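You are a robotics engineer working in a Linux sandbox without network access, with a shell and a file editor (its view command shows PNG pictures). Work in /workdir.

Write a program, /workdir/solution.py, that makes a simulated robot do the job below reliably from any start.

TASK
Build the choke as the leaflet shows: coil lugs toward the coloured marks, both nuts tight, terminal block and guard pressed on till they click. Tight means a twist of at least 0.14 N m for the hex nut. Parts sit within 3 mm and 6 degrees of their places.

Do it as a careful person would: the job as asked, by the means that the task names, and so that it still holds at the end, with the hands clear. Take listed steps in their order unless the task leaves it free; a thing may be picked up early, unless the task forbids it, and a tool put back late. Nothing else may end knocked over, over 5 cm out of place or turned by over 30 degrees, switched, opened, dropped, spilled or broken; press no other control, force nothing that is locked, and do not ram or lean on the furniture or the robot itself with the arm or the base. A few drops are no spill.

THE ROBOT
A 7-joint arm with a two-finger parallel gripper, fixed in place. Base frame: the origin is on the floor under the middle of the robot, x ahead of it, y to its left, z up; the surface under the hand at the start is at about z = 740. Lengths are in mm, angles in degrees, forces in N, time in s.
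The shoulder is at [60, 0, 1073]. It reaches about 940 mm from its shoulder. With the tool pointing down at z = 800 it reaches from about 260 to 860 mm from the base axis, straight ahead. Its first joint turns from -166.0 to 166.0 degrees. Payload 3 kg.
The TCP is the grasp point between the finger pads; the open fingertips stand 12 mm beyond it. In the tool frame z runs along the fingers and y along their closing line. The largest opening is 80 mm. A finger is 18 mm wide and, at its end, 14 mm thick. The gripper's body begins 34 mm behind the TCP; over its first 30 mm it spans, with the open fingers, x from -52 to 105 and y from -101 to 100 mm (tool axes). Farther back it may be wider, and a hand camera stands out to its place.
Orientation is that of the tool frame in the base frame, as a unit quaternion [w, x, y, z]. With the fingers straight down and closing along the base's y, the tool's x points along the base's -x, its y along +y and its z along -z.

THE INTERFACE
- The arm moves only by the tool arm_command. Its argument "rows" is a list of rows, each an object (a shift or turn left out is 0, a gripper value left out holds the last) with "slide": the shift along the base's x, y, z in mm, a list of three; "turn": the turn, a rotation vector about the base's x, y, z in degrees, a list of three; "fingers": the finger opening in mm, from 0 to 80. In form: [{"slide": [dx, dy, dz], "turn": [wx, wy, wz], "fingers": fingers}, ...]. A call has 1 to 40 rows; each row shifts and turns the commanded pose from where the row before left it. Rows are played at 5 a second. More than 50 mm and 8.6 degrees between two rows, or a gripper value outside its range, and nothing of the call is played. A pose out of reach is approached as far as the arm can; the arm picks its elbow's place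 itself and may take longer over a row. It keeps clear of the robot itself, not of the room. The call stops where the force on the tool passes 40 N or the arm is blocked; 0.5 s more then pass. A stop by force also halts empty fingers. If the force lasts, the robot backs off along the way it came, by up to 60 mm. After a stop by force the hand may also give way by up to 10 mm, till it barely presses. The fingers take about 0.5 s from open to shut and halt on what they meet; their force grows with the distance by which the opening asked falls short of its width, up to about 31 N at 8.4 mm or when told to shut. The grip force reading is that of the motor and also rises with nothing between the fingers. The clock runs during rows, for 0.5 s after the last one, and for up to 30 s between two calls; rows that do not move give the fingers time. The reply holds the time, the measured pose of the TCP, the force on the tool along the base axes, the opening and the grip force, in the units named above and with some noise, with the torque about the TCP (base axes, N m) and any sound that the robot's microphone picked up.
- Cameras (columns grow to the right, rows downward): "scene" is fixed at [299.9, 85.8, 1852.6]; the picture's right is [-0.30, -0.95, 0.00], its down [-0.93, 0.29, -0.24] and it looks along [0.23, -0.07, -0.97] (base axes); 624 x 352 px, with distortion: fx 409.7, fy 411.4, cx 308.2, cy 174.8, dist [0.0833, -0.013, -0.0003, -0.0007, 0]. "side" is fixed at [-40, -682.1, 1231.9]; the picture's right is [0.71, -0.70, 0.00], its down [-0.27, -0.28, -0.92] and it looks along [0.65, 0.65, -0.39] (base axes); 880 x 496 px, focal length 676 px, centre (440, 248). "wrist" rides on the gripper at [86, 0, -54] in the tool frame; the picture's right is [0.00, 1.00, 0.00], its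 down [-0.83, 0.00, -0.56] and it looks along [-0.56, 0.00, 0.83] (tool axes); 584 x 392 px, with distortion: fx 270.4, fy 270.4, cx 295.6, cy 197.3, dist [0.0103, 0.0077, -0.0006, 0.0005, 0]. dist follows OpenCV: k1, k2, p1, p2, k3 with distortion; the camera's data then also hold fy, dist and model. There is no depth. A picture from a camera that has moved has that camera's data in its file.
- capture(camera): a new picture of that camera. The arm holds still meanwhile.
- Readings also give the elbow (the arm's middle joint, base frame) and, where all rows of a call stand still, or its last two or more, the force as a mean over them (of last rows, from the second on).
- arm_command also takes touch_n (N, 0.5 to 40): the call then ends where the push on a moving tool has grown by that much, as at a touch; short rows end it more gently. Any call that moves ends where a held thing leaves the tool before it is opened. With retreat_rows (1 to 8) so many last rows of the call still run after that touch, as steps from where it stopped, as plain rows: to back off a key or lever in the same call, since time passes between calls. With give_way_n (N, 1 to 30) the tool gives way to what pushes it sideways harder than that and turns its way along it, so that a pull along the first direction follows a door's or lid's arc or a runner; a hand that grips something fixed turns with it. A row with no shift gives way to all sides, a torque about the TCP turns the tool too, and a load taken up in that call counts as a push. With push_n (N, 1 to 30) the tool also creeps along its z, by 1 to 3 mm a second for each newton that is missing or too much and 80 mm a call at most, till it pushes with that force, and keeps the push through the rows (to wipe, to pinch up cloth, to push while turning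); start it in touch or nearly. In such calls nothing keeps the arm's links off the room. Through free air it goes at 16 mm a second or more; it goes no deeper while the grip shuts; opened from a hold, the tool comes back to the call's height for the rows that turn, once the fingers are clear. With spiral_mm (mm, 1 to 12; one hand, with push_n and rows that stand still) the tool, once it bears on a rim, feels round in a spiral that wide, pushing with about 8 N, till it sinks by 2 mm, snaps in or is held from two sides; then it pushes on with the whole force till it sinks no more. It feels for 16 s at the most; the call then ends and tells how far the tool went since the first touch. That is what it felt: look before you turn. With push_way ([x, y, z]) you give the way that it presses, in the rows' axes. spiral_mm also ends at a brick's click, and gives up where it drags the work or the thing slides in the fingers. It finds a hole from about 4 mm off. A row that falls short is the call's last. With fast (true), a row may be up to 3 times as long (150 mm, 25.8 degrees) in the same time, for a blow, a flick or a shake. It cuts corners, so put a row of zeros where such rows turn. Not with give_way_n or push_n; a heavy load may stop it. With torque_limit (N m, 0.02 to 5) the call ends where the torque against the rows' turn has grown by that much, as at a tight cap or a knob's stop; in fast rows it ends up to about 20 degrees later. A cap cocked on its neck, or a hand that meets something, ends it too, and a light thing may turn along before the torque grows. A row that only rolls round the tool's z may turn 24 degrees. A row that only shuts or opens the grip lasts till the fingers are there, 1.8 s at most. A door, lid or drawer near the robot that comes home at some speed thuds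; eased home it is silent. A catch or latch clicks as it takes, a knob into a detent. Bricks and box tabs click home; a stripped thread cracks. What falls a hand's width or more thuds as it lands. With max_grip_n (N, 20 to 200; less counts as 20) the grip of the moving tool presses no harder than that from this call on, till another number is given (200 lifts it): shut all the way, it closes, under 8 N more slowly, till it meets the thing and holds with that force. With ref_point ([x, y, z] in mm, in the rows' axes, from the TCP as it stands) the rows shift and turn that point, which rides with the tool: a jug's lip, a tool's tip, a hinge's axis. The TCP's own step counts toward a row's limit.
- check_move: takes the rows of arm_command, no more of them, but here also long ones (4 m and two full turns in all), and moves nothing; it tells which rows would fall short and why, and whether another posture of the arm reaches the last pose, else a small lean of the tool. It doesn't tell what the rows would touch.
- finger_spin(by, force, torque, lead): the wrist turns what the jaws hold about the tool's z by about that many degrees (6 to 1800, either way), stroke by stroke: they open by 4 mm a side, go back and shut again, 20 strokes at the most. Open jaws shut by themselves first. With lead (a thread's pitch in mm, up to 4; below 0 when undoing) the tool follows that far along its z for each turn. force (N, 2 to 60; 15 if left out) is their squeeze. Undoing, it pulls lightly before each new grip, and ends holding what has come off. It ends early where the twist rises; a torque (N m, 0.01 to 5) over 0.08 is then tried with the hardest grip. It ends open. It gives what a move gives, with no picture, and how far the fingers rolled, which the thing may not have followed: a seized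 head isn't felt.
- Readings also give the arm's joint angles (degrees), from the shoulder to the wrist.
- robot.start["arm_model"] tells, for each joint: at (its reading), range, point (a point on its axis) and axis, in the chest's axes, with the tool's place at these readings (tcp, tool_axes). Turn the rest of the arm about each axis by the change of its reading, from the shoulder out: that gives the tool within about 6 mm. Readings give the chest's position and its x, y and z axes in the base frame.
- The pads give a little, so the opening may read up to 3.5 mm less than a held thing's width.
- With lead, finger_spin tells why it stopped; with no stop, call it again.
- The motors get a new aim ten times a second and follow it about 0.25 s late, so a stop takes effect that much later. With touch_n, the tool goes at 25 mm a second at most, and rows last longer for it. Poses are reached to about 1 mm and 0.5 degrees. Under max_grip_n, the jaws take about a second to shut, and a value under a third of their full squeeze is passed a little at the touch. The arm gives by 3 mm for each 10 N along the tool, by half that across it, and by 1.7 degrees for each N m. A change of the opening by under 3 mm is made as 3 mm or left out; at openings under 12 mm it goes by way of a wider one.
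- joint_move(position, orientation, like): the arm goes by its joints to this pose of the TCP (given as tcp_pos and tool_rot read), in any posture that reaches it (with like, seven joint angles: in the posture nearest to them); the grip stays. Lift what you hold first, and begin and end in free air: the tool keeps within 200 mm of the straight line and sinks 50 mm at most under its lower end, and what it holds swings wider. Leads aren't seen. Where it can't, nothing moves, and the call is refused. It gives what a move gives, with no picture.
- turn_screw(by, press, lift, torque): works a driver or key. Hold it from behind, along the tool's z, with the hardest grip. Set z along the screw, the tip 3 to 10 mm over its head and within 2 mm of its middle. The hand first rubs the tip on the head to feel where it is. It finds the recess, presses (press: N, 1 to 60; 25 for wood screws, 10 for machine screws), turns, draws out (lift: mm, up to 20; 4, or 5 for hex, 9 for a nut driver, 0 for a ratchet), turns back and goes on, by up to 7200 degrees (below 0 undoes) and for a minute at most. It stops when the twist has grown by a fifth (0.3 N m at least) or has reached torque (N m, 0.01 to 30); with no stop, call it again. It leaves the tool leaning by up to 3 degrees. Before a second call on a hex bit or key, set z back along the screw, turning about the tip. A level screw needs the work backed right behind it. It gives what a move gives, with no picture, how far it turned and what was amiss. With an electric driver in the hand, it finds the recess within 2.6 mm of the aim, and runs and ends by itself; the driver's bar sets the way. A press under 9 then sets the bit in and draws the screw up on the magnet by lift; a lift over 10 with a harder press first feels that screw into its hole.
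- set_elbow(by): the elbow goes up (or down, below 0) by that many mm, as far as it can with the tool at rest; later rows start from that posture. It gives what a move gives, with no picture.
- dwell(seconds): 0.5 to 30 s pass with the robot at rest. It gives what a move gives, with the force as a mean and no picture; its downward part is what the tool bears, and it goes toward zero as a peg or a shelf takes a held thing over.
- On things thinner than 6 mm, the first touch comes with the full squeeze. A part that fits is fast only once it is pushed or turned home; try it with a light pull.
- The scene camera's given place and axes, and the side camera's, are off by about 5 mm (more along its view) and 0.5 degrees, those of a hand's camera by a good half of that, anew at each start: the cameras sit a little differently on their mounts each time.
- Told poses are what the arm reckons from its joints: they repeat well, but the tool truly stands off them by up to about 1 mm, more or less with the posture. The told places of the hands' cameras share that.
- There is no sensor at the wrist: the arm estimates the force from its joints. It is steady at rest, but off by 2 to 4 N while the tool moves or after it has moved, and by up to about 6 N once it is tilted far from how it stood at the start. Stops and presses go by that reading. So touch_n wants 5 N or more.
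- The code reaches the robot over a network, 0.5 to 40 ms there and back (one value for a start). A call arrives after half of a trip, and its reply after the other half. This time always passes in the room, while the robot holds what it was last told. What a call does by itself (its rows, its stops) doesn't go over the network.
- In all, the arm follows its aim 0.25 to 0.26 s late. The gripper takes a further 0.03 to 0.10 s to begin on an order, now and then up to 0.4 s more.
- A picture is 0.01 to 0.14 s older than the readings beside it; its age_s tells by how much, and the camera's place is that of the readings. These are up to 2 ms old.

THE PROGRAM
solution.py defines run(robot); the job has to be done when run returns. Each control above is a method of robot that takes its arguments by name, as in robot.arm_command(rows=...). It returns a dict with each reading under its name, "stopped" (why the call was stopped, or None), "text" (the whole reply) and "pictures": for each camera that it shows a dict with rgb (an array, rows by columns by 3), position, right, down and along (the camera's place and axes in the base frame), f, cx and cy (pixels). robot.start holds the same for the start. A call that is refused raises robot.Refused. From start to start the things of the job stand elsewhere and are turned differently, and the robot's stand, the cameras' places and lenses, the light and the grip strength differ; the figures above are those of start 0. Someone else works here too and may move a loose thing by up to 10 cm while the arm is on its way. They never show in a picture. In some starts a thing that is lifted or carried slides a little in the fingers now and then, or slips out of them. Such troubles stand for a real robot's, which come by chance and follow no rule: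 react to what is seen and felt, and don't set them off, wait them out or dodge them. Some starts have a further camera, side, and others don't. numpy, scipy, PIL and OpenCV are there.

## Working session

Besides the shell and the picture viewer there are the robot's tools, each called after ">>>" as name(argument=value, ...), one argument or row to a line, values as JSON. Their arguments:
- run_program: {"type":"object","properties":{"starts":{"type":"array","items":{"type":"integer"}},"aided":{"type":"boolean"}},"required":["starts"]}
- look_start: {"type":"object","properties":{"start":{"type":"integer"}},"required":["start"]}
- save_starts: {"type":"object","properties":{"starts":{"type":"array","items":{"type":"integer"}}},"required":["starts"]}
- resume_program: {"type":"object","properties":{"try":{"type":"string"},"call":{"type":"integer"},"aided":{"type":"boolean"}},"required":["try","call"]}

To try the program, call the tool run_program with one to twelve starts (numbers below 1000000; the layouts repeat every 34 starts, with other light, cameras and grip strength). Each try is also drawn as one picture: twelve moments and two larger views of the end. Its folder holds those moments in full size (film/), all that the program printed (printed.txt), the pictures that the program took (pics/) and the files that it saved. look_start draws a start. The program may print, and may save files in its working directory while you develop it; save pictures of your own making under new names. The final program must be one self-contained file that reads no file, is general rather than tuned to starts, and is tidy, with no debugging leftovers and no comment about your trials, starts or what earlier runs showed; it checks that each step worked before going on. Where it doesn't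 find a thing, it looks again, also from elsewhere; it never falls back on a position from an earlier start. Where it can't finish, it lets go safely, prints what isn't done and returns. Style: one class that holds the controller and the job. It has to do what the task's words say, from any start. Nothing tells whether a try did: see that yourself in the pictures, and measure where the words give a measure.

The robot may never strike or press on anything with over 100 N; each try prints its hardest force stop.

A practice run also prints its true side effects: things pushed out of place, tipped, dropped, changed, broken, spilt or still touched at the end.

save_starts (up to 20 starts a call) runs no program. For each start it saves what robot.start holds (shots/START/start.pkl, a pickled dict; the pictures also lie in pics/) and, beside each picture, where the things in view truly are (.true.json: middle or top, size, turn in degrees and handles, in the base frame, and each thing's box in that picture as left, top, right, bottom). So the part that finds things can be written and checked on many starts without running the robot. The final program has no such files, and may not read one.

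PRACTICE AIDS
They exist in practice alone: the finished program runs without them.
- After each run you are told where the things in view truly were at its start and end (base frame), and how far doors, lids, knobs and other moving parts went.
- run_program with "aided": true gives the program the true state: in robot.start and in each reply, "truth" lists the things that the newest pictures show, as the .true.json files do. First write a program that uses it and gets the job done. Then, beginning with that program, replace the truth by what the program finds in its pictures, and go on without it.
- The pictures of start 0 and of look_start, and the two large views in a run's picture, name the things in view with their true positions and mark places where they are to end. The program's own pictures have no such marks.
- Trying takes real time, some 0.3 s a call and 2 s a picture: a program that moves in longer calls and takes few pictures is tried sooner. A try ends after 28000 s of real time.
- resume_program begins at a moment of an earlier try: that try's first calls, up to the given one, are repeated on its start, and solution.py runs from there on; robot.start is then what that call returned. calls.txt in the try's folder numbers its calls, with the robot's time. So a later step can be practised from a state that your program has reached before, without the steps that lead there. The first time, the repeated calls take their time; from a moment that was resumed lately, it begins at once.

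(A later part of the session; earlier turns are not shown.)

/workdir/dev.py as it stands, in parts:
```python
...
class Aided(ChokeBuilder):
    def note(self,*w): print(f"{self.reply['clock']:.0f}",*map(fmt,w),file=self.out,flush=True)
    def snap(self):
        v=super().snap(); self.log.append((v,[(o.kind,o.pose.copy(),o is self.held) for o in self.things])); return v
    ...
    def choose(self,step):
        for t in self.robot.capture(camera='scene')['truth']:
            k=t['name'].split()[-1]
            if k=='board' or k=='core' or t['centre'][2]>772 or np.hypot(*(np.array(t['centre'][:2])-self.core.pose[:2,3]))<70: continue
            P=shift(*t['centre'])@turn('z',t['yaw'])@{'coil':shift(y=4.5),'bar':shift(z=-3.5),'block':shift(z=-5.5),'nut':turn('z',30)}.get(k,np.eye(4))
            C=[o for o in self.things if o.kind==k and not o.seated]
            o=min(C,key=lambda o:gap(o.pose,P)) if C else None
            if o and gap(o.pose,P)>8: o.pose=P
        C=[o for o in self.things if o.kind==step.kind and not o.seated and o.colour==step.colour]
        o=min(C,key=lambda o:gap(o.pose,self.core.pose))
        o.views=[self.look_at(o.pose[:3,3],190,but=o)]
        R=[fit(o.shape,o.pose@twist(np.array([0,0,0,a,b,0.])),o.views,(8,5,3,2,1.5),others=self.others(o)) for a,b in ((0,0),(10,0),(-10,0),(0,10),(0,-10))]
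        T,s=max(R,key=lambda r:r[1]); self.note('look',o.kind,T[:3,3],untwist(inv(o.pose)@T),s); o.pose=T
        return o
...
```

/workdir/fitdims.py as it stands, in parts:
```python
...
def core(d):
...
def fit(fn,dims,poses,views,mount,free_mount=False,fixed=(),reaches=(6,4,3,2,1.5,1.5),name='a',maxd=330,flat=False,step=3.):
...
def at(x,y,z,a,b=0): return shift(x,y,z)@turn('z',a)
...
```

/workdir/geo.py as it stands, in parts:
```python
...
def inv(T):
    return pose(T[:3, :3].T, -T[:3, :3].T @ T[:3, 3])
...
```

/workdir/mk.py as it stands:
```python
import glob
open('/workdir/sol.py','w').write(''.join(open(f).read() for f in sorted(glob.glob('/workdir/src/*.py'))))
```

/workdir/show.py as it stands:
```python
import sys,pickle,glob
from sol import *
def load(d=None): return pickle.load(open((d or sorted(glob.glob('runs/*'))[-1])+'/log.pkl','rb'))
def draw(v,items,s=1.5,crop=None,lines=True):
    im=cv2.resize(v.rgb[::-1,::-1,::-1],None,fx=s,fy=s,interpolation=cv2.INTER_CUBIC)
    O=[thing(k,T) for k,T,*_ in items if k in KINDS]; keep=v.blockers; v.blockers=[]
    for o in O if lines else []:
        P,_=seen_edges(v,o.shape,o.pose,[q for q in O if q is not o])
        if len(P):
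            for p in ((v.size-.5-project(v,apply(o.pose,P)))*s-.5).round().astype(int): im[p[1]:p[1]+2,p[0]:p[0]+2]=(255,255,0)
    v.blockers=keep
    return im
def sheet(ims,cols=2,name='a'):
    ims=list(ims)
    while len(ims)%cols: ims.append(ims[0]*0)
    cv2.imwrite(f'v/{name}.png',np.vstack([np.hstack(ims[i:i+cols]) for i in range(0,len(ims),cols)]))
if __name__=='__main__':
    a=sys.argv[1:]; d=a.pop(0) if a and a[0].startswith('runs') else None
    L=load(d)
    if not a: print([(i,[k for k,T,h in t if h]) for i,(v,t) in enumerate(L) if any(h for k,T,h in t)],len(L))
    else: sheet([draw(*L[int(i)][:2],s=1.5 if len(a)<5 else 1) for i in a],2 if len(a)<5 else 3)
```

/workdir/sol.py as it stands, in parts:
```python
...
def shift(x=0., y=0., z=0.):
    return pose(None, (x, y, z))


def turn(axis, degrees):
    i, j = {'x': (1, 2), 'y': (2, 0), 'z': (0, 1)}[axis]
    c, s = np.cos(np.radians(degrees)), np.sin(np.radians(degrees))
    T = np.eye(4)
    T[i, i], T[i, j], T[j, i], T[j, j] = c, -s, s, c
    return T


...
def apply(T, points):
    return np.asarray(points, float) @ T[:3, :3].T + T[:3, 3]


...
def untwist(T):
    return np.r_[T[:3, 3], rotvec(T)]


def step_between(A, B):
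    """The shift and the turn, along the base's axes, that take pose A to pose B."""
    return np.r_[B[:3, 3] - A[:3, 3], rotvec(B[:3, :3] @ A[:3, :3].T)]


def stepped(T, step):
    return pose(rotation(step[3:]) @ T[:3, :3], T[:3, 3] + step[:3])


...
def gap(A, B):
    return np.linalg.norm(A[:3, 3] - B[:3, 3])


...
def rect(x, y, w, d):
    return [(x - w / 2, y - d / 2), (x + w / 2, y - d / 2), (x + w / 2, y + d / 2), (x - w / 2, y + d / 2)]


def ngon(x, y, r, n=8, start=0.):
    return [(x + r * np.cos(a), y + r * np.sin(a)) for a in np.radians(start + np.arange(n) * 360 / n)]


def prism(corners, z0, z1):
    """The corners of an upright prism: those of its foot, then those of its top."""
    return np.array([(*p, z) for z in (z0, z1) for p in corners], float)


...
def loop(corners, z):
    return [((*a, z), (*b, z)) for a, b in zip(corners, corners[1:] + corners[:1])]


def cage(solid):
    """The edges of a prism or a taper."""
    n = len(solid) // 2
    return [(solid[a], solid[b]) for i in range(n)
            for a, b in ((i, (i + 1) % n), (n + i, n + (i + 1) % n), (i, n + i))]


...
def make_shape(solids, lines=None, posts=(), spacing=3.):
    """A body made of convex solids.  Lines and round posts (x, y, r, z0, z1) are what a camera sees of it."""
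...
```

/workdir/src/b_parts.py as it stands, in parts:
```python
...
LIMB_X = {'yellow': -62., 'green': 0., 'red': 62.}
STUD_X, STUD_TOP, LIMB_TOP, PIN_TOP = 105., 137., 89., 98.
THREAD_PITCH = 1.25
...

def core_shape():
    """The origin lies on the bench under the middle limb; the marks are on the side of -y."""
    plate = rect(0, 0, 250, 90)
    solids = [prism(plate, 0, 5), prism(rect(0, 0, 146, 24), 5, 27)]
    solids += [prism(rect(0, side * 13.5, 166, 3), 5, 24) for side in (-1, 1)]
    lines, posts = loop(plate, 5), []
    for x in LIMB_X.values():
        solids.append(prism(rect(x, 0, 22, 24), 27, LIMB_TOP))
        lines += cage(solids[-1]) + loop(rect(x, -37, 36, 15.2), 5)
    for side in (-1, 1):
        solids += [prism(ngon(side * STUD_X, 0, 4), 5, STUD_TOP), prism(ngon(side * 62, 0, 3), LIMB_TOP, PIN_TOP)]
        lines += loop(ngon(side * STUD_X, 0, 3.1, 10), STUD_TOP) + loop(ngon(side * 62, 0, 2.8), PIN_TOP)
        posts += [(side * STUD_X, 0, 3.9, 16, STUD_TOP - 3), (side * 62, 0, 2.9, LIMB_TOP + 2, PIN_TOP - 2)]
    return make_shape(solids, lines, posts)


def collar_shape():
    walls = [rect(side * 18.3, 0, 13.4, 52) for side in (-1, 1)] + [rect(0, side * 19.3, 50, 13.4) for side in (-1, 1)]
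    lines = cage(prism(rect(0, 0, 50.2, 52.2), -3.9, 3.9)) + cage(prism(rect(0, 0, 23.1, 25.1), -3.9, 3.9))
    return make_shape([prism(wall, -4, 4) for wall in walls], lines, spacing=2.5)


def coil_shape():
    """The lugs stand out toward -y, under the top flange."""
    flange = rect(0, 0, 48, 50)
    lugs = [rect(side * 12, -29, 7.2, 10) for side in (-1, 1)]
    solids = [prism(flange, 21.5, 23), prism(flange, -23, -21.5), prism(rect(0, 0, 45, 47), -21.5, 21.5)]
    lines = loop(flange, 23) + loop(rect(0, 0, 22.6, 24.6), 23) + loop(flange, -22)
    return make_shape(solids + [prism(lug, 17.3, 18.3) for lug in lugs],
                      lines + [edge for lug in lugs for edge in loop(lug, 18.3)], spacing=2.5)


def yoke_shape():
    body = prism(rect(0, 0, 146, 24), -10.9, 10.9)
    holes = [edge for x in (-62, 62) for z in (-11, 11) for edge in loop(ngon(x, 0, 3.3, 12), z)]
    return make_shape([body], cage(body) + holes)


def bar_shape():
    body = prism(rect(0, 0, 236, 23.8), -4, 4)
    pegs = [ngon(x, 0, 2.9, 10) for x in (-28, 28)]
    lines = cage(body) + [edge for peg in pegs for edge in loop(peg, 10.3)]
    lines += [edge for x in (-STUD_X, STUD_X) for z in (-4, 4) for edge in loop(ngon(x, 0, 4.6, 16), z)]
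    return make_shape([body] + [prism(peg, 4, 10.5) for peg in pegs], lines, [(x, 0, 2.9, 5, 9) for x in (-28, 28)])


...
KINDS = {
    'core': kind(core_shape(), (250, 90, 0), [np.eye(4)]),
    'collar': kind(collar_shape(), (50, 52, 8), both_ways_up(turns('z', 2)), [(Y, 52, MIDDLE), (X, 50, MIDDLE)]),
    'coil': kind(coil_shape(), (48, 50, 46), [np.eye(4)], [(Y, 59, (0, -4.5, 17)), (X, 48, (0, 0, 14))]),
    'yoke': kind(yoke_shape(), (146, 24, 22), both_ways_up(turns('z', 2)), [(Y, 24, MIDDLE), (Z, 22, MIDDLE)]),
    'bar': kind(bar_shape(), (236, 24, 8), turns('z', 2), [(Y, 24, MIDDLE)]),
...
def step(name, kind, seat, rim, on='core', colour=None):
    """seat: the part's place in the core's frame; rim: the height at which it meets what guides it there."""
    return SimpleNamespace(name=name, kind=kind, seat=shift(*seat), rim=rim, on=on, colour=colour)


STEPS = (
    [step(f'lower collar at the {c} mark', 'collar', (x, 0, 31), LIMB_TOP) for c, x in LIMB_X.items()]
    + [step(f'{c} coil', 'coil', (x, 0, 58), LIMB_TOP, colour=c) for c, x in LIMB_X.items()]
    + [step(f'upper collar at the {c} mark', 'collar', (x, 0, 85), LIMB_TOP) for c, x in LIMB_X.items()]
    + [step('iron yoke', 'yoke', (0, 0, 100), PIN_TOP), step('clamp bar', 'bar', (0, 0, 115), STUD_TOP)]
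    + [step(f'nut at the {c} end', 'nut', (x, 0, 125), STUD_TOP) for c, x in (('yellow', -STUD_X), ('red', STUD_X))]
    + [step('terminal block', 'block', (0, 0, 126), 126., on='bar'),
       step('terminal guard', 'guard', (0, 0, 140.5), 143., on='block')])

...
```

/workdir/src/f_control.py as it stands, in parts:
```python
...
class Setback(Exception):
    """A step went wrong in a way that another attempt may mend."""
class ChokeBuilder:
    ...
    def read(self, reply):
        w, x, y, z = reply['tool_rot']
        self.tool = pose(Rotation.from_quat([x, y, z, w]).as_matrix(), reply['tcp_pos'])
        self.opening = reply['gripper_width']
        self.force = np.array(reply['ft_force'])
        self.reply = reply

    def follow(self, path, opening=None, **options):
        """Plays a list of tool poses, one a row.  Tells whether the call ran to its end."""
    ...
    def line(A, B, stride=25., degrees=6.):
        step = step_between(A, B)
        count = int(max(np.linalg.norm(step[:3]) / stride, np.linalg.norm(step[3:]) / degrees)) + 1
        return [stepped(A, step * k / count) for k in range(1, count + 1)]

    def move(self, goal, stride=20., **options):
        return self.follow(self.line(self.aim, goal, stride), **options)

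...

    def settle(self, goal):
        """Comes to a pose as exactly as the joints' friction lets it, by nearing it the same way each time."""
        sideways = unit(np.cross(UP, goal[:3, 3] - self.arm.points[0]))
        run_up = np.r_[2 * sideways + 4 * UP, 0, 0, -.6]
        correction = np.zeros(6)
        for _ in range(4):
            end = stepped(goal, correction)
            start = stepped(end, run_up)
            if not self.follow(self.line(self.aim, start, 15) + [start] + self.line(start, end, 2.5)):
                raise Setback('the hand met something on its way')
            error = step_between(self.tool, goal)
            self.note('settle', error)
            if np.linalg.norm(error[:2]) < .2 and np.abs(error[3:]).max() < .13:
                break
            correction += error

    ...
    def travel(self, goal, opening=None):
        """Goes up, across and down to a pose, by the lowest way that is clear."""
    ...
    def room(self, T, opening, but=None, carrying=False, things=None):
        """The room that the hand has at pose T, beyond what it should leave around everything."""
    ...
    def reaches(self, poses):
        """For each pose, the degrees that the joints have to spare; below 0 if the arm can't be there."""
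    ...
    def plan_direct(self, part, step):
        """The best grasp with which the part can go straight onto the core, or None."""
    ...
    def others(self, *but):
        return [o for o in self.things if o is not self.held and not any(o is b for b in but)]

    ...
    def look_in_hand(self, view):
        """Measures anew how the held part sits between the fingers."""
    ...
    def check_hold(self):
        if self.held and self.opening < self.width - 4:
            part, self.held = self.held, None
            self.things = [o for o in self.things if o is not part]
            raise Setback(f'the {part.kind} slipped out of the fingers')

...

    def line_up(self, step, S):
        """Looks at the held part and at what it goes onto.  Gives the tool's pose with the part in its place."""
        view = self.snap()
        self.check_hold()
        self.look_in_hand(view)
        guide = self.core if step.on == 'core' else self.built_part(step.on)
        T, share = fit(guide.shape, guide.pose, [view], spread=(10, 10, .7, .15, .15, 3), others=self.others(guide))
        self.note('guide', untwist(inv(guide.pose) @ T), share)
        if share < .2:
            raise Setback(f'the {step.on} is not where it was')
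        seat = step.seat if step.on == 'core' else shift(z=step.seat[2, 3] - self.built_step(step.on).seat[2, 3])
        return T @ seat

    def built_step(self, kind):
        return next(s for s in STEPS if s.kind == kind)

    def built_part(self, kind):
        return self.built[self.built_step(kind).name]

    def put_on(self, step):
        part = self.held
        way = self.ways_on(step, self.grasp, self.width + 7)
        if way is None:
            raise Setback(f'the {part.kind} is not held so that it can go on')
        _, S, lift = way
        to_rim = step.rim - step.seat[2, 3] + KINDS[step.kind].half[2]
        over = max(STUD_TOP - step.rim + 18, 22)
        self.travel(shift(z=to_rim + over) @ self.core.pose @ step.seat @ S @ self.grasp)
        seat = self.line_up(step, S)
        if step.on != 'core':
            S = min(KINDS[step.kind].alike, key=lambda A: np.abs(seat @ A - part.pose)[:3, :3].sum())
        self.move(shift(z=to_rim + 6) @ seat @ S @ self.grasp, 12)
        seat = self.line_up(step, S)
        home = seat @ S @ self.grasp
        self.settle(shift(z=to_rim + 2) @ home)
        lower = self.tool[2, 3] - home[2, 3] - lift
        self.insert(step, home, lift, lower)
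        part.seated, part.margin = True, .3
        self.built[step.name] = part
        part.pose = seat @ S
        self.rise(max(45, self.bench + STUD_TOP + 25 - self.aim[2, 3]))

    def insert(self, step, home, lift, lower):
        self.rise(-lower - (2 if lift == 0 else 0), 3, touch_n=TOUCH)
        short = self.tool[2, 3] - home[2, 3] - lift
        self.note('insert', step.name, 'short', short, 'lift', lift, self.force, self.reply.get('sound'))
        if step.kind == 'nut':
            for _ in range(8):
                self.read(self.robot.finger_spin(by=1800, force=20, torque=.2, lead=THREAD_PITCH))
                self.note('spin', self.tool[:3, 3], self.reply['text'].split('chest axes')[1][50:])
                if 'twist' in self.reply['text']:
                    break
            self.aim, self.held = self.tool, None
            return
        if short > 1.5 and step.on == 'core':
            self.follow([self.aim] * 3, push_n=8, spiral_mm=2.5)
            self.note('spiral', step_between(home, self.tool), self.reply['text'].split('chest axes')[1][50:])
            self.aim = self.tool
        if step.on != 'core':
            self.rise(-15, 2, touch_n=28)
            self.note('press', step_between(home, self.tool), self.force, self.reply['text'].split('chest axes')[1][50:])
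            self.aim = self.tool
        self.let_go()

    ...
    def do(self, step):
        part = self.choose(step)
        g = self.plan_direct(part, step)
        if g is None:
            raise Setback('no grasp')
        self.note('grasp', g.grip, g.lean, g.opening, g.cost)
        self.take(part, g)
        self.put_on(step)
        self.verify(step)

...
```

View /workdir/start0/pics/000_side.png

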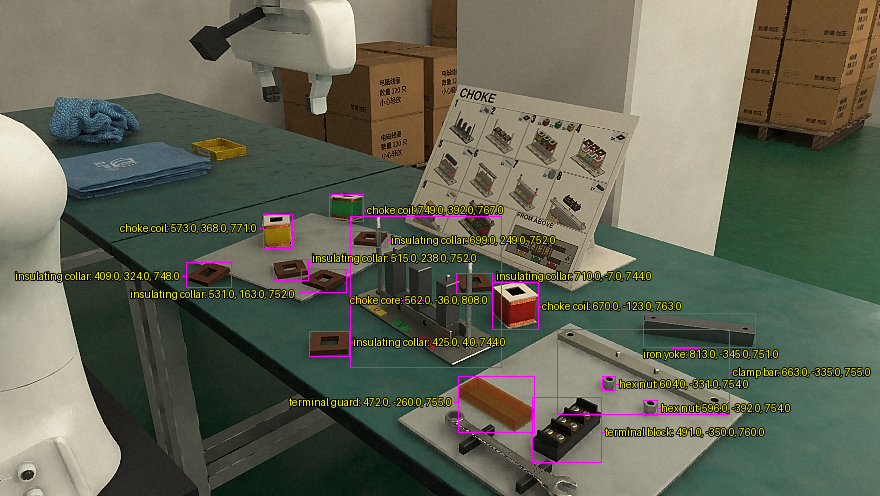

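```bash
cd /workdir; cat solution.py; python3 -c "
import pickle
from show import *
L=pickle.load(open('cal0.pkl','rb')); print(len(L))
sheet([cv2.resize(v.rgb[::-1,::-1,::-1],None,fx=.6,fy=.6,interpolation=cv2.INTER_AREA) for v,t in L[:24]],4)
"; cat shots/0/pics/*scene*.true.json | head -c 1500
```

```text
import sys; sys.path.insert(0,'/workdir')
from dev import *
import os
def run(robot):
    b=Aided(robot); b.out=open('notes.txt','w'); b.log=[]; b.n=0; b.cwd=os.getcwd(); b.colours=['yellow','green','red']
    b.survey(); b.calibrate()
    C=b.core.pose
    for roll in (-100,-50,0,50,100,150):
        for x,dist,pitch in ((-60,170,0),(60,170,0),(0,200,20)):
            b.look_at(apply(C,(x,0,70)),dist,roll,pitch,but=b.core)
    for k in ('yoke','bar','nut','block','guard','coil','collar'):
        o=min([o for o in b.things if o.kind==k],key=lambda o:-abs(o.pose[1,3]) if k=='coil' and o.pose[0,3]<700 else gap(o.pose,C))
        for roll,pitch in ((-80,0),(-20,20),(30,0),(90,10)):
            b.look_at(o.pose[:3,3],150,roll,pitch,but=o)
    pickle.dump(b.log,open('log.pkl','wb'))
    rng=np.random.default_rng(0)
    for name,up,stride in (('A',[6,8,1.5,1.5,1.5],4),('B',[10,12,2.5,2.5,2.5],20),('C',[6,8,1.5,1.5,1.5],1.5)):
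      for k in range(3):
        goal=C@shift(-62+62*k,0,175)@turn('z',180*(k%2))@DOWN
        b.travel(goal)
        out=unit((goal[:3,3]-b.arm.points[0])*(1,1,0)); side=np.cross(UP,out)
        run_up=np.r_[up[0]*side+up[1]*UP,up[2]*out+up[3]*side+up[4]*UP]
        corr=np.zeros(6); E=[]
        for it in range(5):
            end=stepped(goal,corr); start=stepped(end,run_up)
            b.follow(b.line(b.aim,start,25)+[start]+b.line(start,end,stride))
            e=step_between(b.tool,goal); E.append(e)
            if it in (1,2,3): corr+=e
        b.rise(-4,2); E.append(step_between(b.tool,shift(z=-4)@goal))
        b.note(name,k,' | '.join(' '.join(f'{v:.1f}' for v in e) for e in E))
51
{"time_s": 0.0, "things": [{"name": "choke core", "centre": [562.0, -36.0, 808.0], "size": [250.0, 90.0, 137.0], "yaw": -95.0, "tilt": 0, "foot_top_z": [740.0, 877.0], "box": [275, 151, 366, 200]}, {"name": "insulating collar", "centre": [515.0, 238.0, 752.0], "size": [50.0, 52.0, 8.0], "yaw": -23.0, "tilt": 0, "foot_top_z": [748.0, 756.0], "box": [219, 210, 242, 231]}, {"name": "insulating collar", "centre": [710.0, -7.0, 744.0], "size": [50.0, 52.0, 8.0], "yaw": -35.0, "tilt": 0, "foot_top_z": [740.0, 748.0], "box": [285, 119, 307, 141]}, {"name": "choke coil", "centre": [573.0, 368.0, 771.0], "size": [48.0, 59.0, 46.0], "yaw": 147.0, "tilt": 0, "foot_top_z": [748.0, 794.0], "box": [161, 201, 192, 227]}, {"name": "insulating collar", "centre": [531.0, 163.0, 752.0], "size": [50.0, 52.0, 8.0], "yaw": 11.0, "tilt": 0, "foot_top_z": [748.0, 756.0], "box": [243, 194, 268, 220]}, {"name": "insulating collar", "centre": [409.0, 324.0, 748.0], "size": [50.0, 52.0, 8.0], "yaw": 14.0, "tilt": 10, "foot_top_z": [740.0, 757.0], "box": [194, 255, 222, 283]}, {"name": "choke coil", "centre": [749.0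, 392.0, 767.0], "size": [48.0, 59.0, 46.0], "yaw": -153.0, "tilt": 12, "foot_top_z": [740.0, 795.0], "box": [137, 139, 170, 169]}, {"name": "insulating collar", "centre": [425.0, 4.0, 744.0], "size": [50.0, 52.0, 8.0], "yaw": -130.0, "tilt": 0, "foot_top_z": [740.0, 748.0], "box": [318, 231, 331, 238]}, {"name": "insulating collar", "centre": [699.0, 249.0, 752.0], "size": [50.0, 52.0, 8.0], 
```

View /workdir/v/a.png

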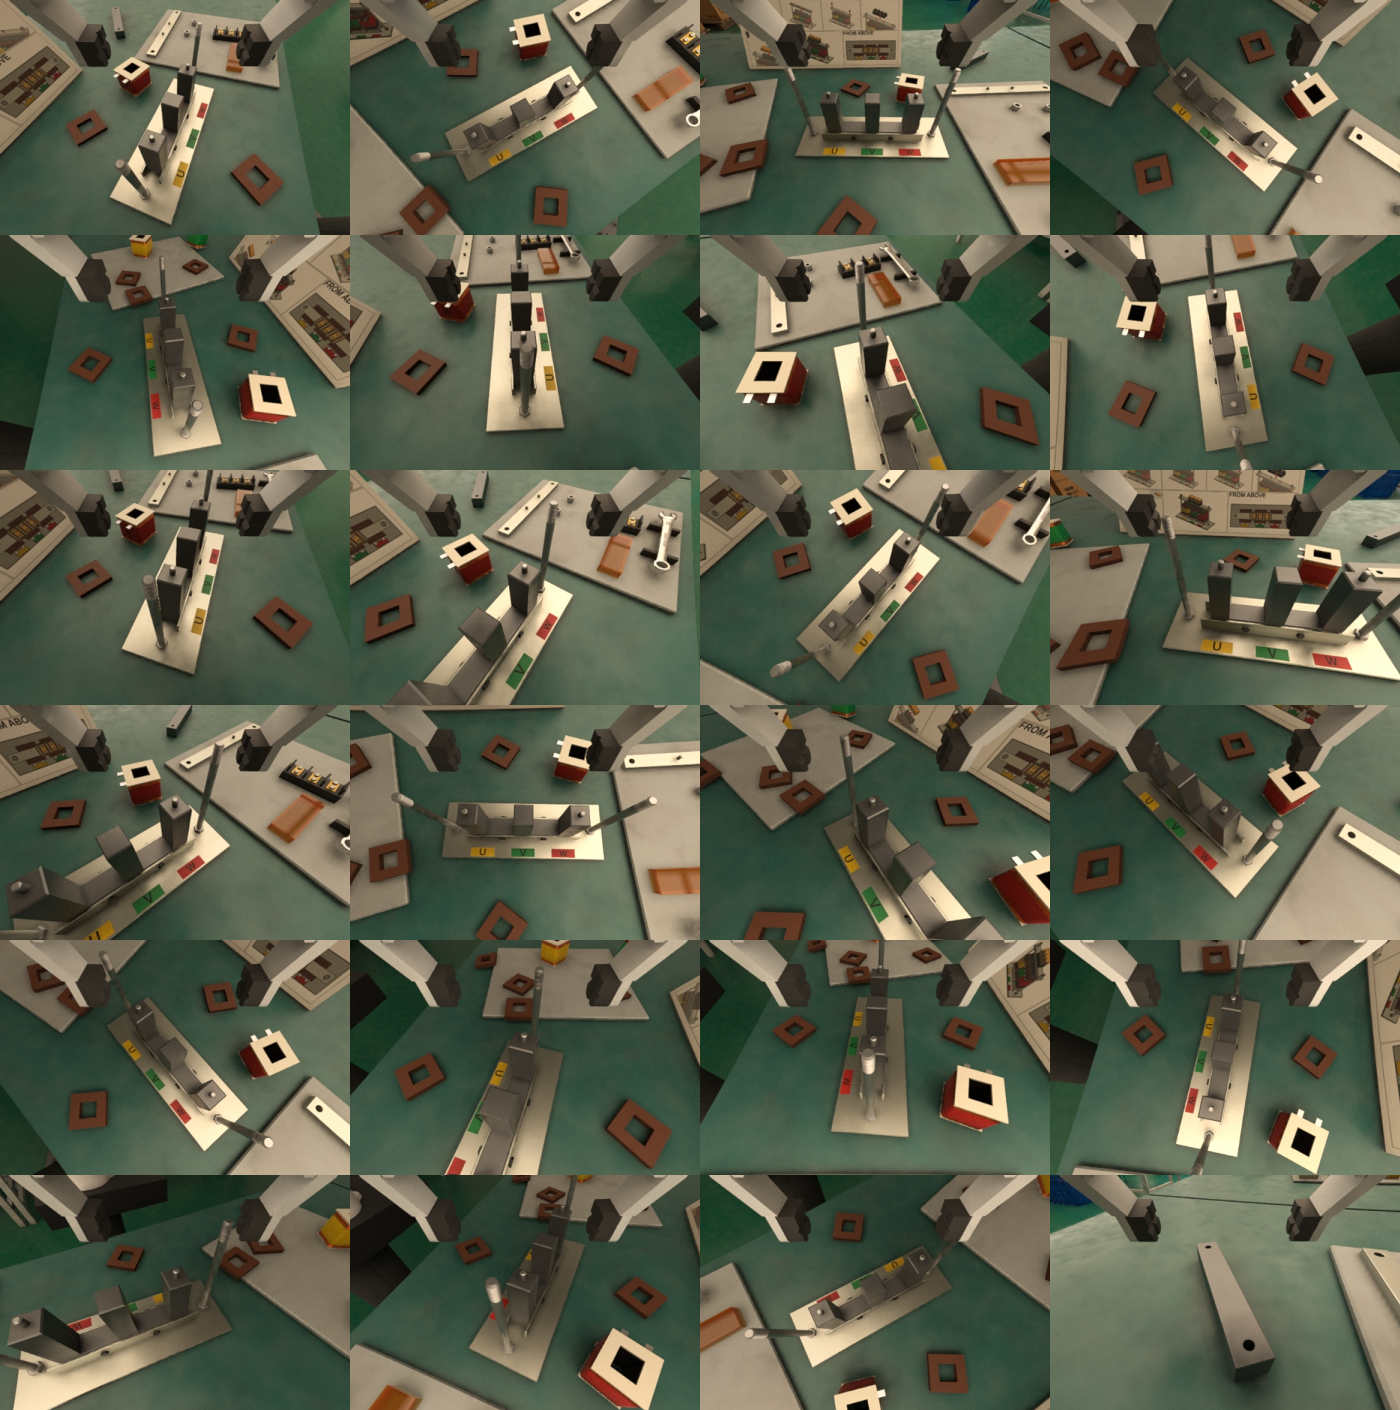

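```bash
cd /workdir; cat > f4.py <<'E'
from fitdims import *
np.set_printoptions(suppress=True,precision=3)
L=pickle.load(open('cal0.pkl','rb'))
V=[SimpleNamespace(told=v.told,cam=v.told,rgb=v.rgb.astype(np.float32),f=v.focal,c=v.centre,dist=v.dist) for v,t in L]
d=dict(pz=5,px=62,lw=22,ld=24,yz=27,lz=89,bw=250,bd=90,mx=62,my=37,mw=36,md=15,sx=105,sr=4,tr=3.3,sz=137,pr=2.8,pinz=98,cw=166,cz=25,cy=15)
P,M,d=fit(core,d,[at(562.6,-35.6,740,-95.4)],V[:23],np.load('M0.npy'),True,name='core',reaches=(3,2,1.5,1.5,1.5),maxd=400)
print(untwist(M)); np.save('M1.npy',M)
T={k:[] for k in ('yoke','bar','nut','block','guard','coil','collar')}
for k,P,h in L[-1][1]:
    if k in T: T[k].append(P)
def near(k,i):
    v=V[23+4*i]; 
    return min(T[k],key=lambda P:np.linalg.norm(apply(inv(v.told),P[:3,3])-(0,0,150)))
g=lambda i:V[23+4*i:27+4*i]
fit(yoke,dict(w=146,d=24,h=22,hx=62,hr=3.5),[near('yoke',0)],g(0),M,name='yoke',maxd=400,reaches=(4,3,2,1.5,1.5),flat=True)
fit(bar,dict(w=236,d=24,h=8,hx=105,hr=4.6,px=28,pr=3,pz=15),[near('bar',1)@shift(0,0,-4)],g(1)+g(2),M,name='bar',maxd=400,reaches=(5,4,3,2,1.5,1.5),flat=True)
fit(nut,dict(r=7.5,h=12,hr=4),[near('nut',2)@turn('z',30)],g(2),M,name='nut',maxd=250,reaches=(4,3,2,1.5,1.5),flat=True,step=1.5)
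fit(block,dict(w=90,d=32,h=14,f1=13.5,f2=40,fw=3,fd=26,fz=24,tx=27,tw=12.4,td=24,tz=15.5),[near('block',3)@shift(0,0,-7)],g(3)+g(4),M,name='block',maxd=250,reaches=(5,4,3,2,1.5,1.5),flat=True)
fit(guard,dict(w=90,d=33,h=15),[near('guard',4)@shift(0,0,-7.5)],g(4),M,name='guard',maxd=340,reaches=(4,3,2,1.5,1.5),flat=True)
fit(coil,dict(w=48,d=50,bw=45,bd=47,hw=22.6,hd=24.6,fz=-22,lx=12,ly=34,lw=7,lz=18.3),[near('coil',5)],g(5),M,name='coil',maxd=280,reaches=(4,3,2,1.5,1.5))
fit(collar,dict(w=50,d=52,h=8,hw=23,hd=25),[near('collar',6)],g(6),M,name='collar',maxd=280,reaches=(4,3,2,1.5,1.5))
cv2.imwrite('v/a.png',np.vstack([np.hstack([cv2.imread(f'v/f_{n}.png') for n in p]) for p in [('core',),('block',),('guard',),('nut',)]]))
E
time python3 f4.py
```

```text
core views 23 med 0.221 {'pz': 5.51, 'px': 61.9, 'lw': 21.95, 'ld': 23.91, 'yz': 27.08, 'lz': 89.0, 'bw': 248.29, 'bd': 88.57, 'mx': 61.99, 'my': 36.92, 'mw': 35.9, 'md': 14.82, 'sx': 104.9, 'sr': 3.87, 'tr': 3.07, 'sz': 136.31, 'pr': 2.97, 'pinz': 98.03, 'cw': 166.01, 'cz': 24.15, 'cy': 14.83}
    [562.66 -35.84 740.47] [-95.32  -0.02   0.07]
[ 1.409 -2.014  1.99  -0.003 -0.003  0.003]
yoke views 4 med 0.21 {'w': 145.47, 'd': 23.58, 'h': 21.77, 'hx': 61.98, 'hr': 3.58}
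    [ 813.8  -344.56  750.98] [120.38   0.     0.  ]
bar views 8 med 0.209 {'w': 235.26, 'd': 23.57, 'h': 8.2, 'hx': 104.81, 'hr': 4.74, 'px': 27.92, 'pr': 3.1, 'pz': 14.61}
    [ 663.59 -334.34  747.91] [-91.48   0.     0.  ]
nut views 4 med 0.11 {'r': 7.57, 'h': 11.97, 'hr': 4.21}
    [ 604.74 -330.94  754.24] [45.53  0.    0.  ]
block views 8 med 0.231 {'w': 89.72, 'd': 32.22, 'h': 13.73, 'f1': 13.47, 'f2': 39.95, 'fw': 2.97, 'fd': 25.9, 'fz': 23.77, 'tx': 26.96, 'tw': 12.29, 'td': 24.37, 'tz': 15.44}
    [ 491.13 -349.26  748.23] [3.31 0.   0.  ]
guard views 4 med 0.174 {'w': 89.94, 'd': 32.97, 'h': 15.04}
    [ 472.46 -259.83  747.75] [-91.46   0.     0.  ]
coil views 4 med 0.168 {'w': 48.37, 'd': 50.22, 'bw': 45.0, 'bd': 47.0, 'hw': 22.78, 'hd': 24.65, 'fz': -18.98, 'lx': 11.99, 'ly': 34.0, 'lw': 7.21, 'lz': 18.78}
    [570.75 364.58 771.1 ] [147.51  -0.65  -0.09]
collar views 4 med 0.096 {'w': 50.02, 'd': 51.98, 'h': 7.7, 'hw': 22.89, 'hd': 24.9}
    [425.41   3.93 744.34] [-129.85    0.12    0.09]
real	0m15.790s
user	0m24.650s
sys	0m0.343s
```

View /workdir/v/a.png

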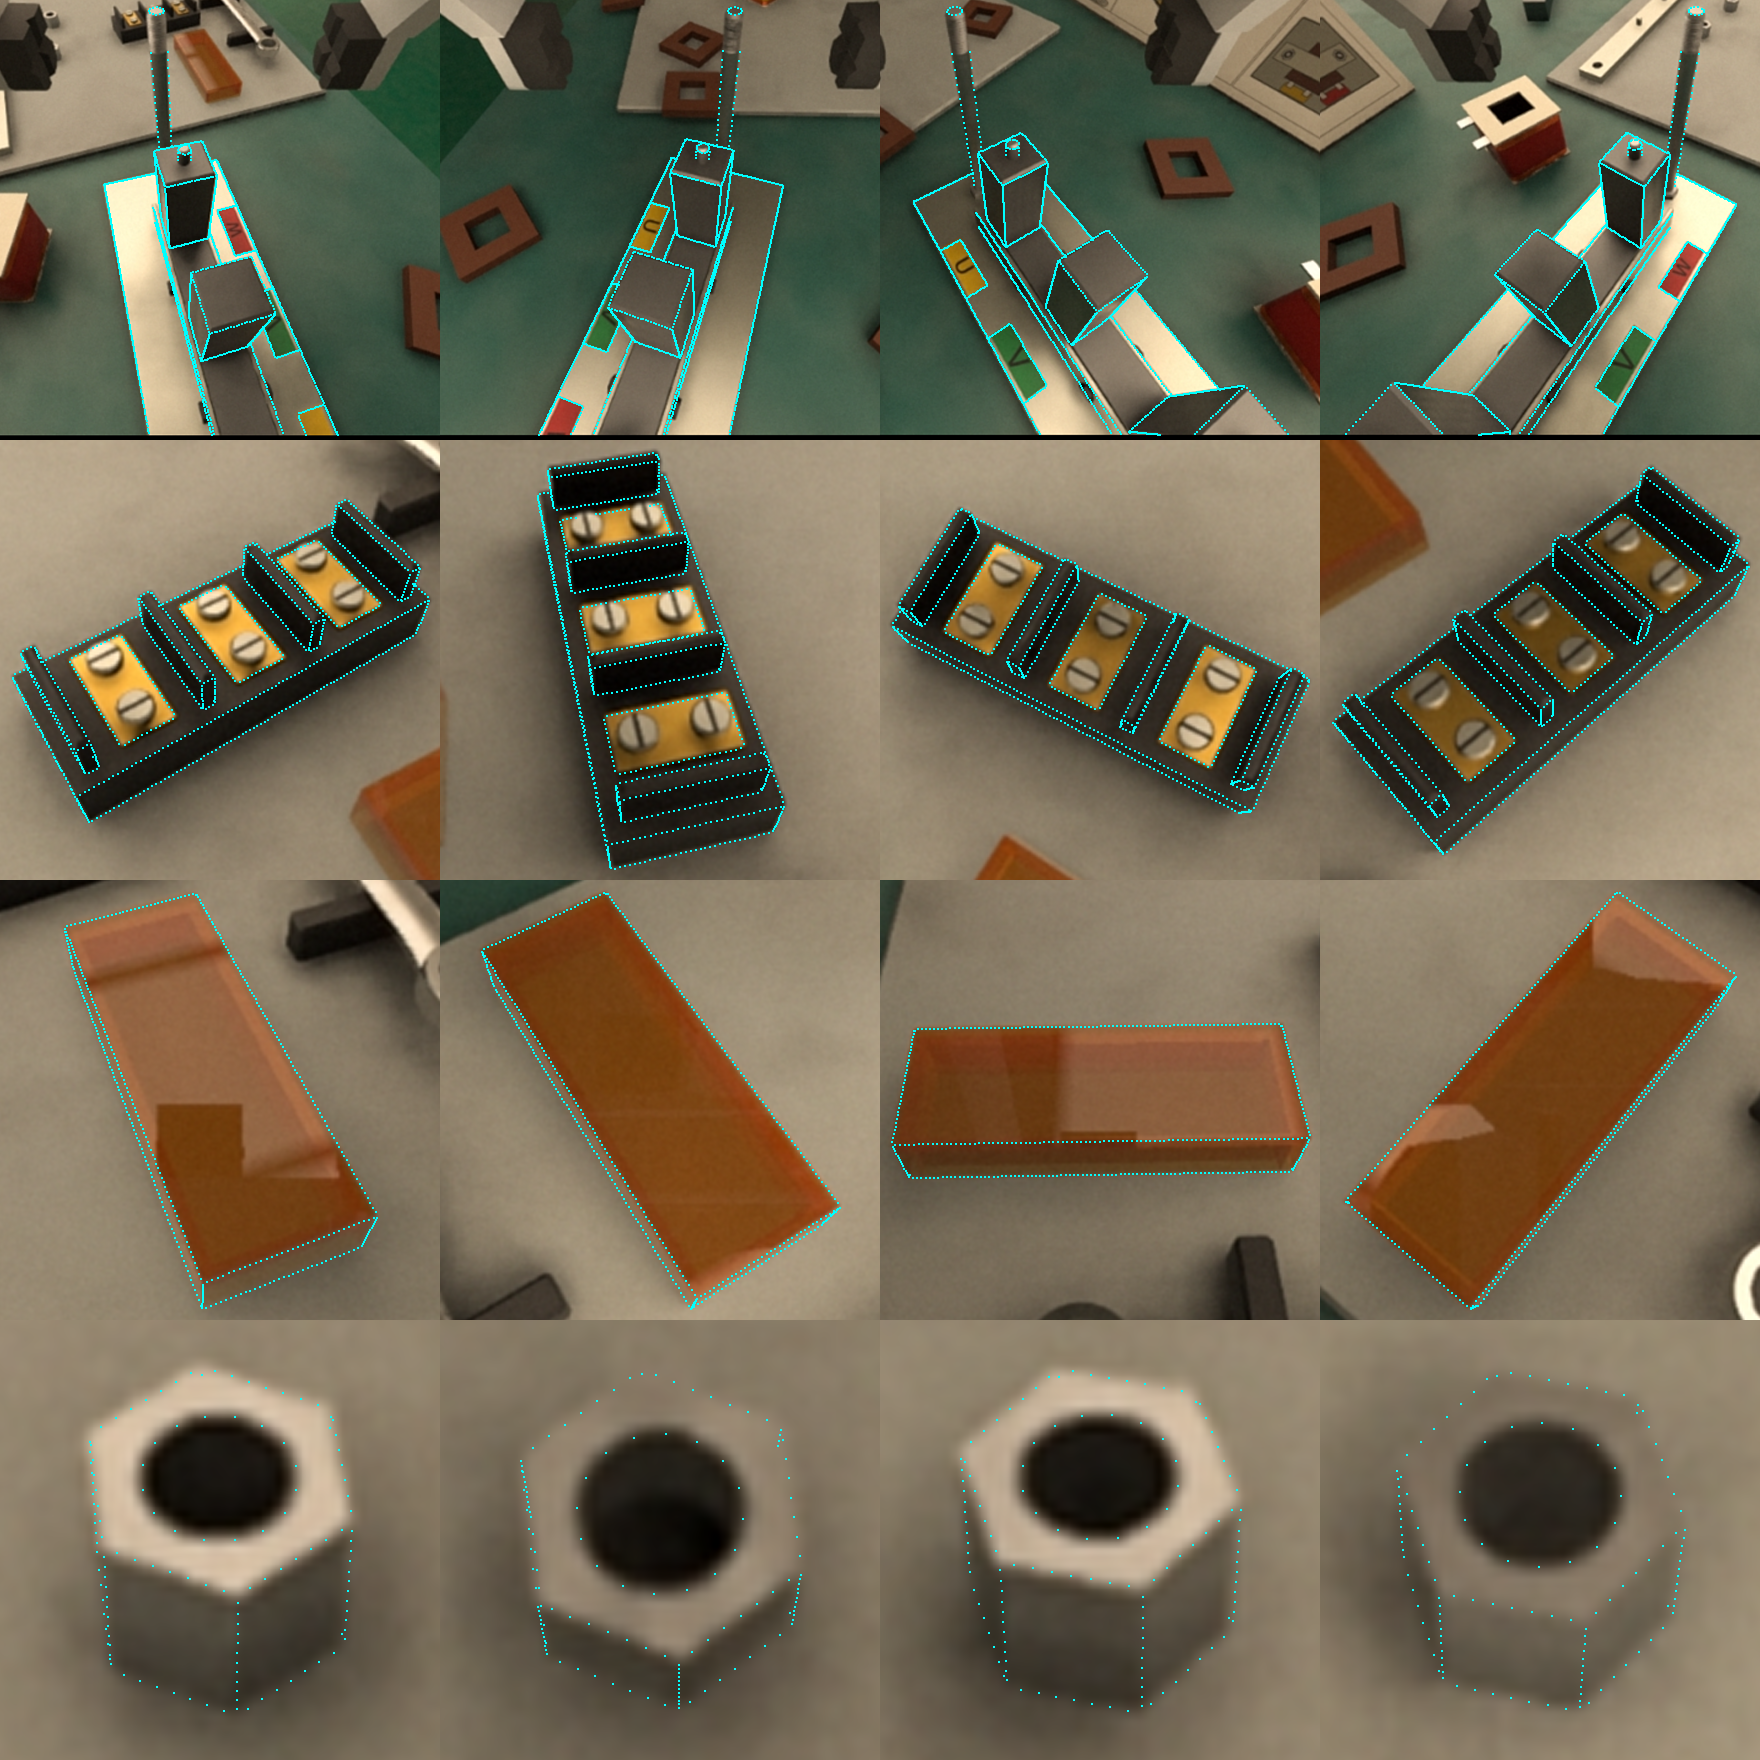

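```bash
cd /workdir; python3 - <<'E'
import re
p='src/b_parts.py'; s=open(p).read()
s=s.replace("105., 137., 89., 98.","105., 137., 90., 99.")
a=s.index('def core_shape'); b=s.index('def collar_shape')
s=s[:a]+'''def core_shape():
    """The origin lies on the bench under the middle limb; the marks are on the side of -y."""
    solids = [prism(rect(0, 0, 250, 90), 0, 5.8), prism(rect(0, 0, 146, 24), 6, 27.5)]
    solids += [prism(rect(0, side * 13.4, 166, 2.8), 6, 24.5) for side in (-1, 1)]
    lines, posts = loop(rect(0, 0, 248.5, 88.7), 5.8), []
    for x in LIMB_X.values():
        solids.append(prism(rect(x, 0, 22, 24), 27.5, LIMB_TOP - .6))
        lines += cage(solids[-1]) + loop(rect(x, -37, 36, 14.9), 5.8)
    for side in (-1, 1):
        solids += [prism(ngon(side * STUD_X, 0, 4), 6, STUD_TOP - .3), prism(ngon(side * 62, 0, 3), 89, PIN_TOP - .6)]
        lines += loop(ngon(side * STUD_X, 0, 3.1, 10), STUD_TOP - .3) + loop(ngon(side * 62, 0, 2.9), PIN_TOP - .6)
        posts += [(side * STUD_X, 0, 3.9, 16, STUD_TOP - 4), (side * 62, 0, 3, LIMB_TOP + 1, PIN_TOP - 2)]
    return make_shape(solids, lines, posts)


'''+s[b:]
s=s.replace("cage(prism(rect(0, 0, 50.2, 52.2), -3.9, 3.9)) + cage(prism(rect(0, 0, 23.1, 25.1), -3.9, 3.9))","cage(prism(rect(0, 0, 50, 52), -3.9, 3.9)) + cage(prism(rect(0, 0, 23, 25), -3.9, 3.9))")
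s=s.replace("flange = rect(0, 0, 48, 50)","flange = rect(0, 0, 48.2, 50.2)").replace("22.6, 24.6","22.7, 24.7").replace("prism(lug, 17.3, 18.3)","prism(lug, 17.6, 18.6)").replace("loop(lug, 18.3)","loop(lug, 18.6)")
s=s.replace("prism(rect(0, 0, 146, 24), -10.9, 10.9)","prism(rect(0, 0, 145.6, 23.7), -10.9, 10.9)").replace("ngon(x, 0, 3.3, 12)","ngon(x, 0, 3.6, 12)")
s=s.replace("prism(rect(0, 0, 236, 23.8), -4, 4)","prism(rect(0, 0, 235.5, 23.6), -4, 4)").replace("ngon(x, 0, 2.9, 10)","ngon(x, 0, 3, 10)").replace("ngon(x, 0, 4.6, 16)","ngon(x, 0, 4.75, 16)").replace("(x, 0, 2.9, 5, 9)","(x, 0, 3, 5, 9)")
s=s.replace("(x, 0, 31)","(x, 0, 32)").replace("(x, 0, 58)","(x, 0, 59)").replace("(x, 0, 85)","(x, 0, 86)").replace("(0, 0, 100)","(0, 0, 101)").replace("(0, 0, 115)","(0, 0, 116)").replace("(x, 0, 125)","(x, 0, 126)").replace("(0, 0, 126), 126.","(0, 0, 127), 127.").replace("(0, 0, 140.5), 143.","(0, 0, 141.5), 144.")
open(p,'w').write(s)

p='src/f_control.py'; s=open(p).read()
a=s.index('    def settle'); b=s.index('    def arc')
s=s[:a]+'''    def settle(self, goal, within=.3):
        """Comes down to a pose as exactly as the friction in the joints lets it."""
        end = goal
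        for attempt in range(8):
            start = shift(z=3) @ end
            if not self.follow(self.line(self.aim, start, 15) + [start] + self.line(start, end, 2)):
                raise Setback('the hand met something on its way')
            error = step_between(self.tool, goal)
            self.note('settle', error)
            if max(np.linalg.norm(error[:2]), abs(error[5]) * self.held.shape.radius / 80) < within + attempt / 30:
                break
            end = stepped(end, .7 * error)
        self.aim = self.tool

'''+s[b:]
a=s.index('    def line_up'); b=s.index('    def built_step')
s=s[:a]+'''    def line_up(self, step, hover):
        """Looks past the held part from either side at what it goes onto, and gives the part's place."""
        views = []
        for side in (-1, 1):
            for back, aside in ((-30, 50), (0, 50), (-30, 25), (0, 0)):
                T = shift(*hover[:2, :2] @ (back, side * aside), 0) @ hover
                if self.reaches([T])[0] > 2 and self.room(T, self.opening, carrying=True) > 6:
                    break
            self.move(T) if views else self.travel(T)
            views.append(self.snap())
            self.check_hold()
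            self.look_in_hand(views[-1])
        guide = self.core if step.on == 'core' else self.built_part(step.on)
        T, share = fit(guide.shape, guide.pose, views, spread=(10, 10, .7, .15, .15, 3), others=self.others(guide))
        self.note('guide', untwist(inv(guide.pose) @ T), share)
        if share < .2:
            raise Setback(f'the {step.on} is not where it was')
        seat = step.seat if step.on == 'core' else shift(z=step.seat[2, 3] - self.built_step(step.on).seat[2, 3])
        return T @ seat

'''+s[b:]
a=s.index("        self.travel(shift(z=to_rim + over)"); b=s.index("        lower = self.tool")
s=s[:a]+'''        seat = self.line_up(step, shift(z=to_rim + over) @ self.core.pose @ step.seat @ S @ self.grasp)
        if step.on != 'core':
            S = min(KINDS[step.kind].alike, key=lambda A: np.abs(seat @ A - part.pose)[:3, :3].sum())
        self.move(shift(z=to_rim + over) @ seat @ S @ self.grasp)
        self.move(shift(z=to_rim + 5) @ seat @ S @ self.grasp, 12)
        self.look_in_hand(self.snap())
        home = seat @ S @ self.grasp
        self.settle(shift(z=to_rim + 2) @ home)
'''+s[b:]
s=s.replace("self.note('insert', step.name, 'short', short,","self.note('insert', step.name, step_between(home, self.tool), 'short', short,")
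s=s.replace("""        part = self.choose(step)
        g = self.plan_direct(part, step)
""","""        part = self.choose(step)
        g = self.plan_direct(part, step)
""")
open(p,'w').write(s)
s=open('dev.py').read()
s=s.replace("        o=min(C,key=lambda o:gap(o.pose,self.core.pose))","        o=min(C,key=lambda o:gap(o.pose,self.core.pose)+1000*(self.plan_direct(o,step) is None))")
open('dev.py','w').write(s)
E
python3 mk.py; printf "import sys; sys.path.insert(0,'/workdir')\nfrom dev import run\n" > solution.py; cp solution.py devsol.py
```

```text
(no output)
```

>>> run_program(
  starts=[0],
  aided=true,
)

```text
start 0: the program ran to its end; ended at 430 s after 283 calls; force stops 0; side effects: choke bar is still touched; picture: runs/008_start0/film.png
truly, at the start (base frame, mm): choke core middle [562.0, -36.0, 808.0], turned -95.0 degrees; insulating collar middle [515.0, 238.0, 752.0], turned -23.0 degrees; insulating collar middle [710.0, -7.0, 744.0], turned -35.0 degrees; choke coil middle [573.0, 368.0, 771.0], turned 147.0 degrees; insulating collar middle [531.0, 163.0, 752.0], turned 11.0 degrees; insulating collar middle [409.0, 324.0, 748.0], turned 14.0 degrees; choke coil middle [749.0, 392.0, 767.0], turned -153.0 degrees; insulating collar middle [425.0, 4.0, 744.0], turned -130.0 degrees; insulating collar middle [699.0, 249.0, 752.0], turned 122.0 degrees; choke coil middle [670.0, -123.0, 763.0], turned 159.0 degrees; iron yoke middle [813.0, -345.0, 751.0], turned 120.0 degrees; clamp bar middle [663.0, -335.0, 755.0], turned -91.0 degrees; hex nut middle [604.0, -331.0, 754.0], turned -14.0 degrees; hex nut middle [596.0, -392.0, 754.0], turned 98.0 degrees; terminal block middle [491.0, -350.0, 760.0], turned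 3.0 degrees; terminal guard middle [472.0, -260.0, 755.0], turned -91.0 degrees
truly, at the end (base frame, mm): choke core middle [562.0, -36.0, 808.0], turned -95.0 degrees; insulating collar middle [563.0, -36.0, 772.0], turned -95.0 degrees; insulating collar middle [568.0, 26.0, 826.0], turned -96.0 degrees; choke coil middle [563.0, 26.0, 799.0], turned -95.0 degrees; insulating collar middle [557.0, -98.0, 772.0], turned -94.0 degrees; insulating collar middle [557.0, -98.0, 826.0], turned -95.0 degrees; choke coil middle [558.0, -36.0, 799.0], turned -96.0 degrees; insulating collar middle [568.0, 25.0, 772.0], turned 84.0 degrees; insulating collar middle [563.0, -37.0, 826.0], turned -95.0 degrees; choke coil middle [553.0, -98.0, 799.0], turned -95.0 degrees; iron yoke middle [563.0, -36.0, 842.0], turned -96.0 degrees; clamp bar middle [610.0, -70.0, 907.0], turned -95.0 degrees; hex nut middle [604.0, -331.0, 754.0], turned -14.0 degrees; hex nut middle [596.0, -392.0, 754.0], turned 98.0 degrees; terminal block middle [491.0, -350.0, 760.0], turned 3.0 degrees; terminal guard middle [472.0, -260.0, 755.0], turned -91.0 degrees
```

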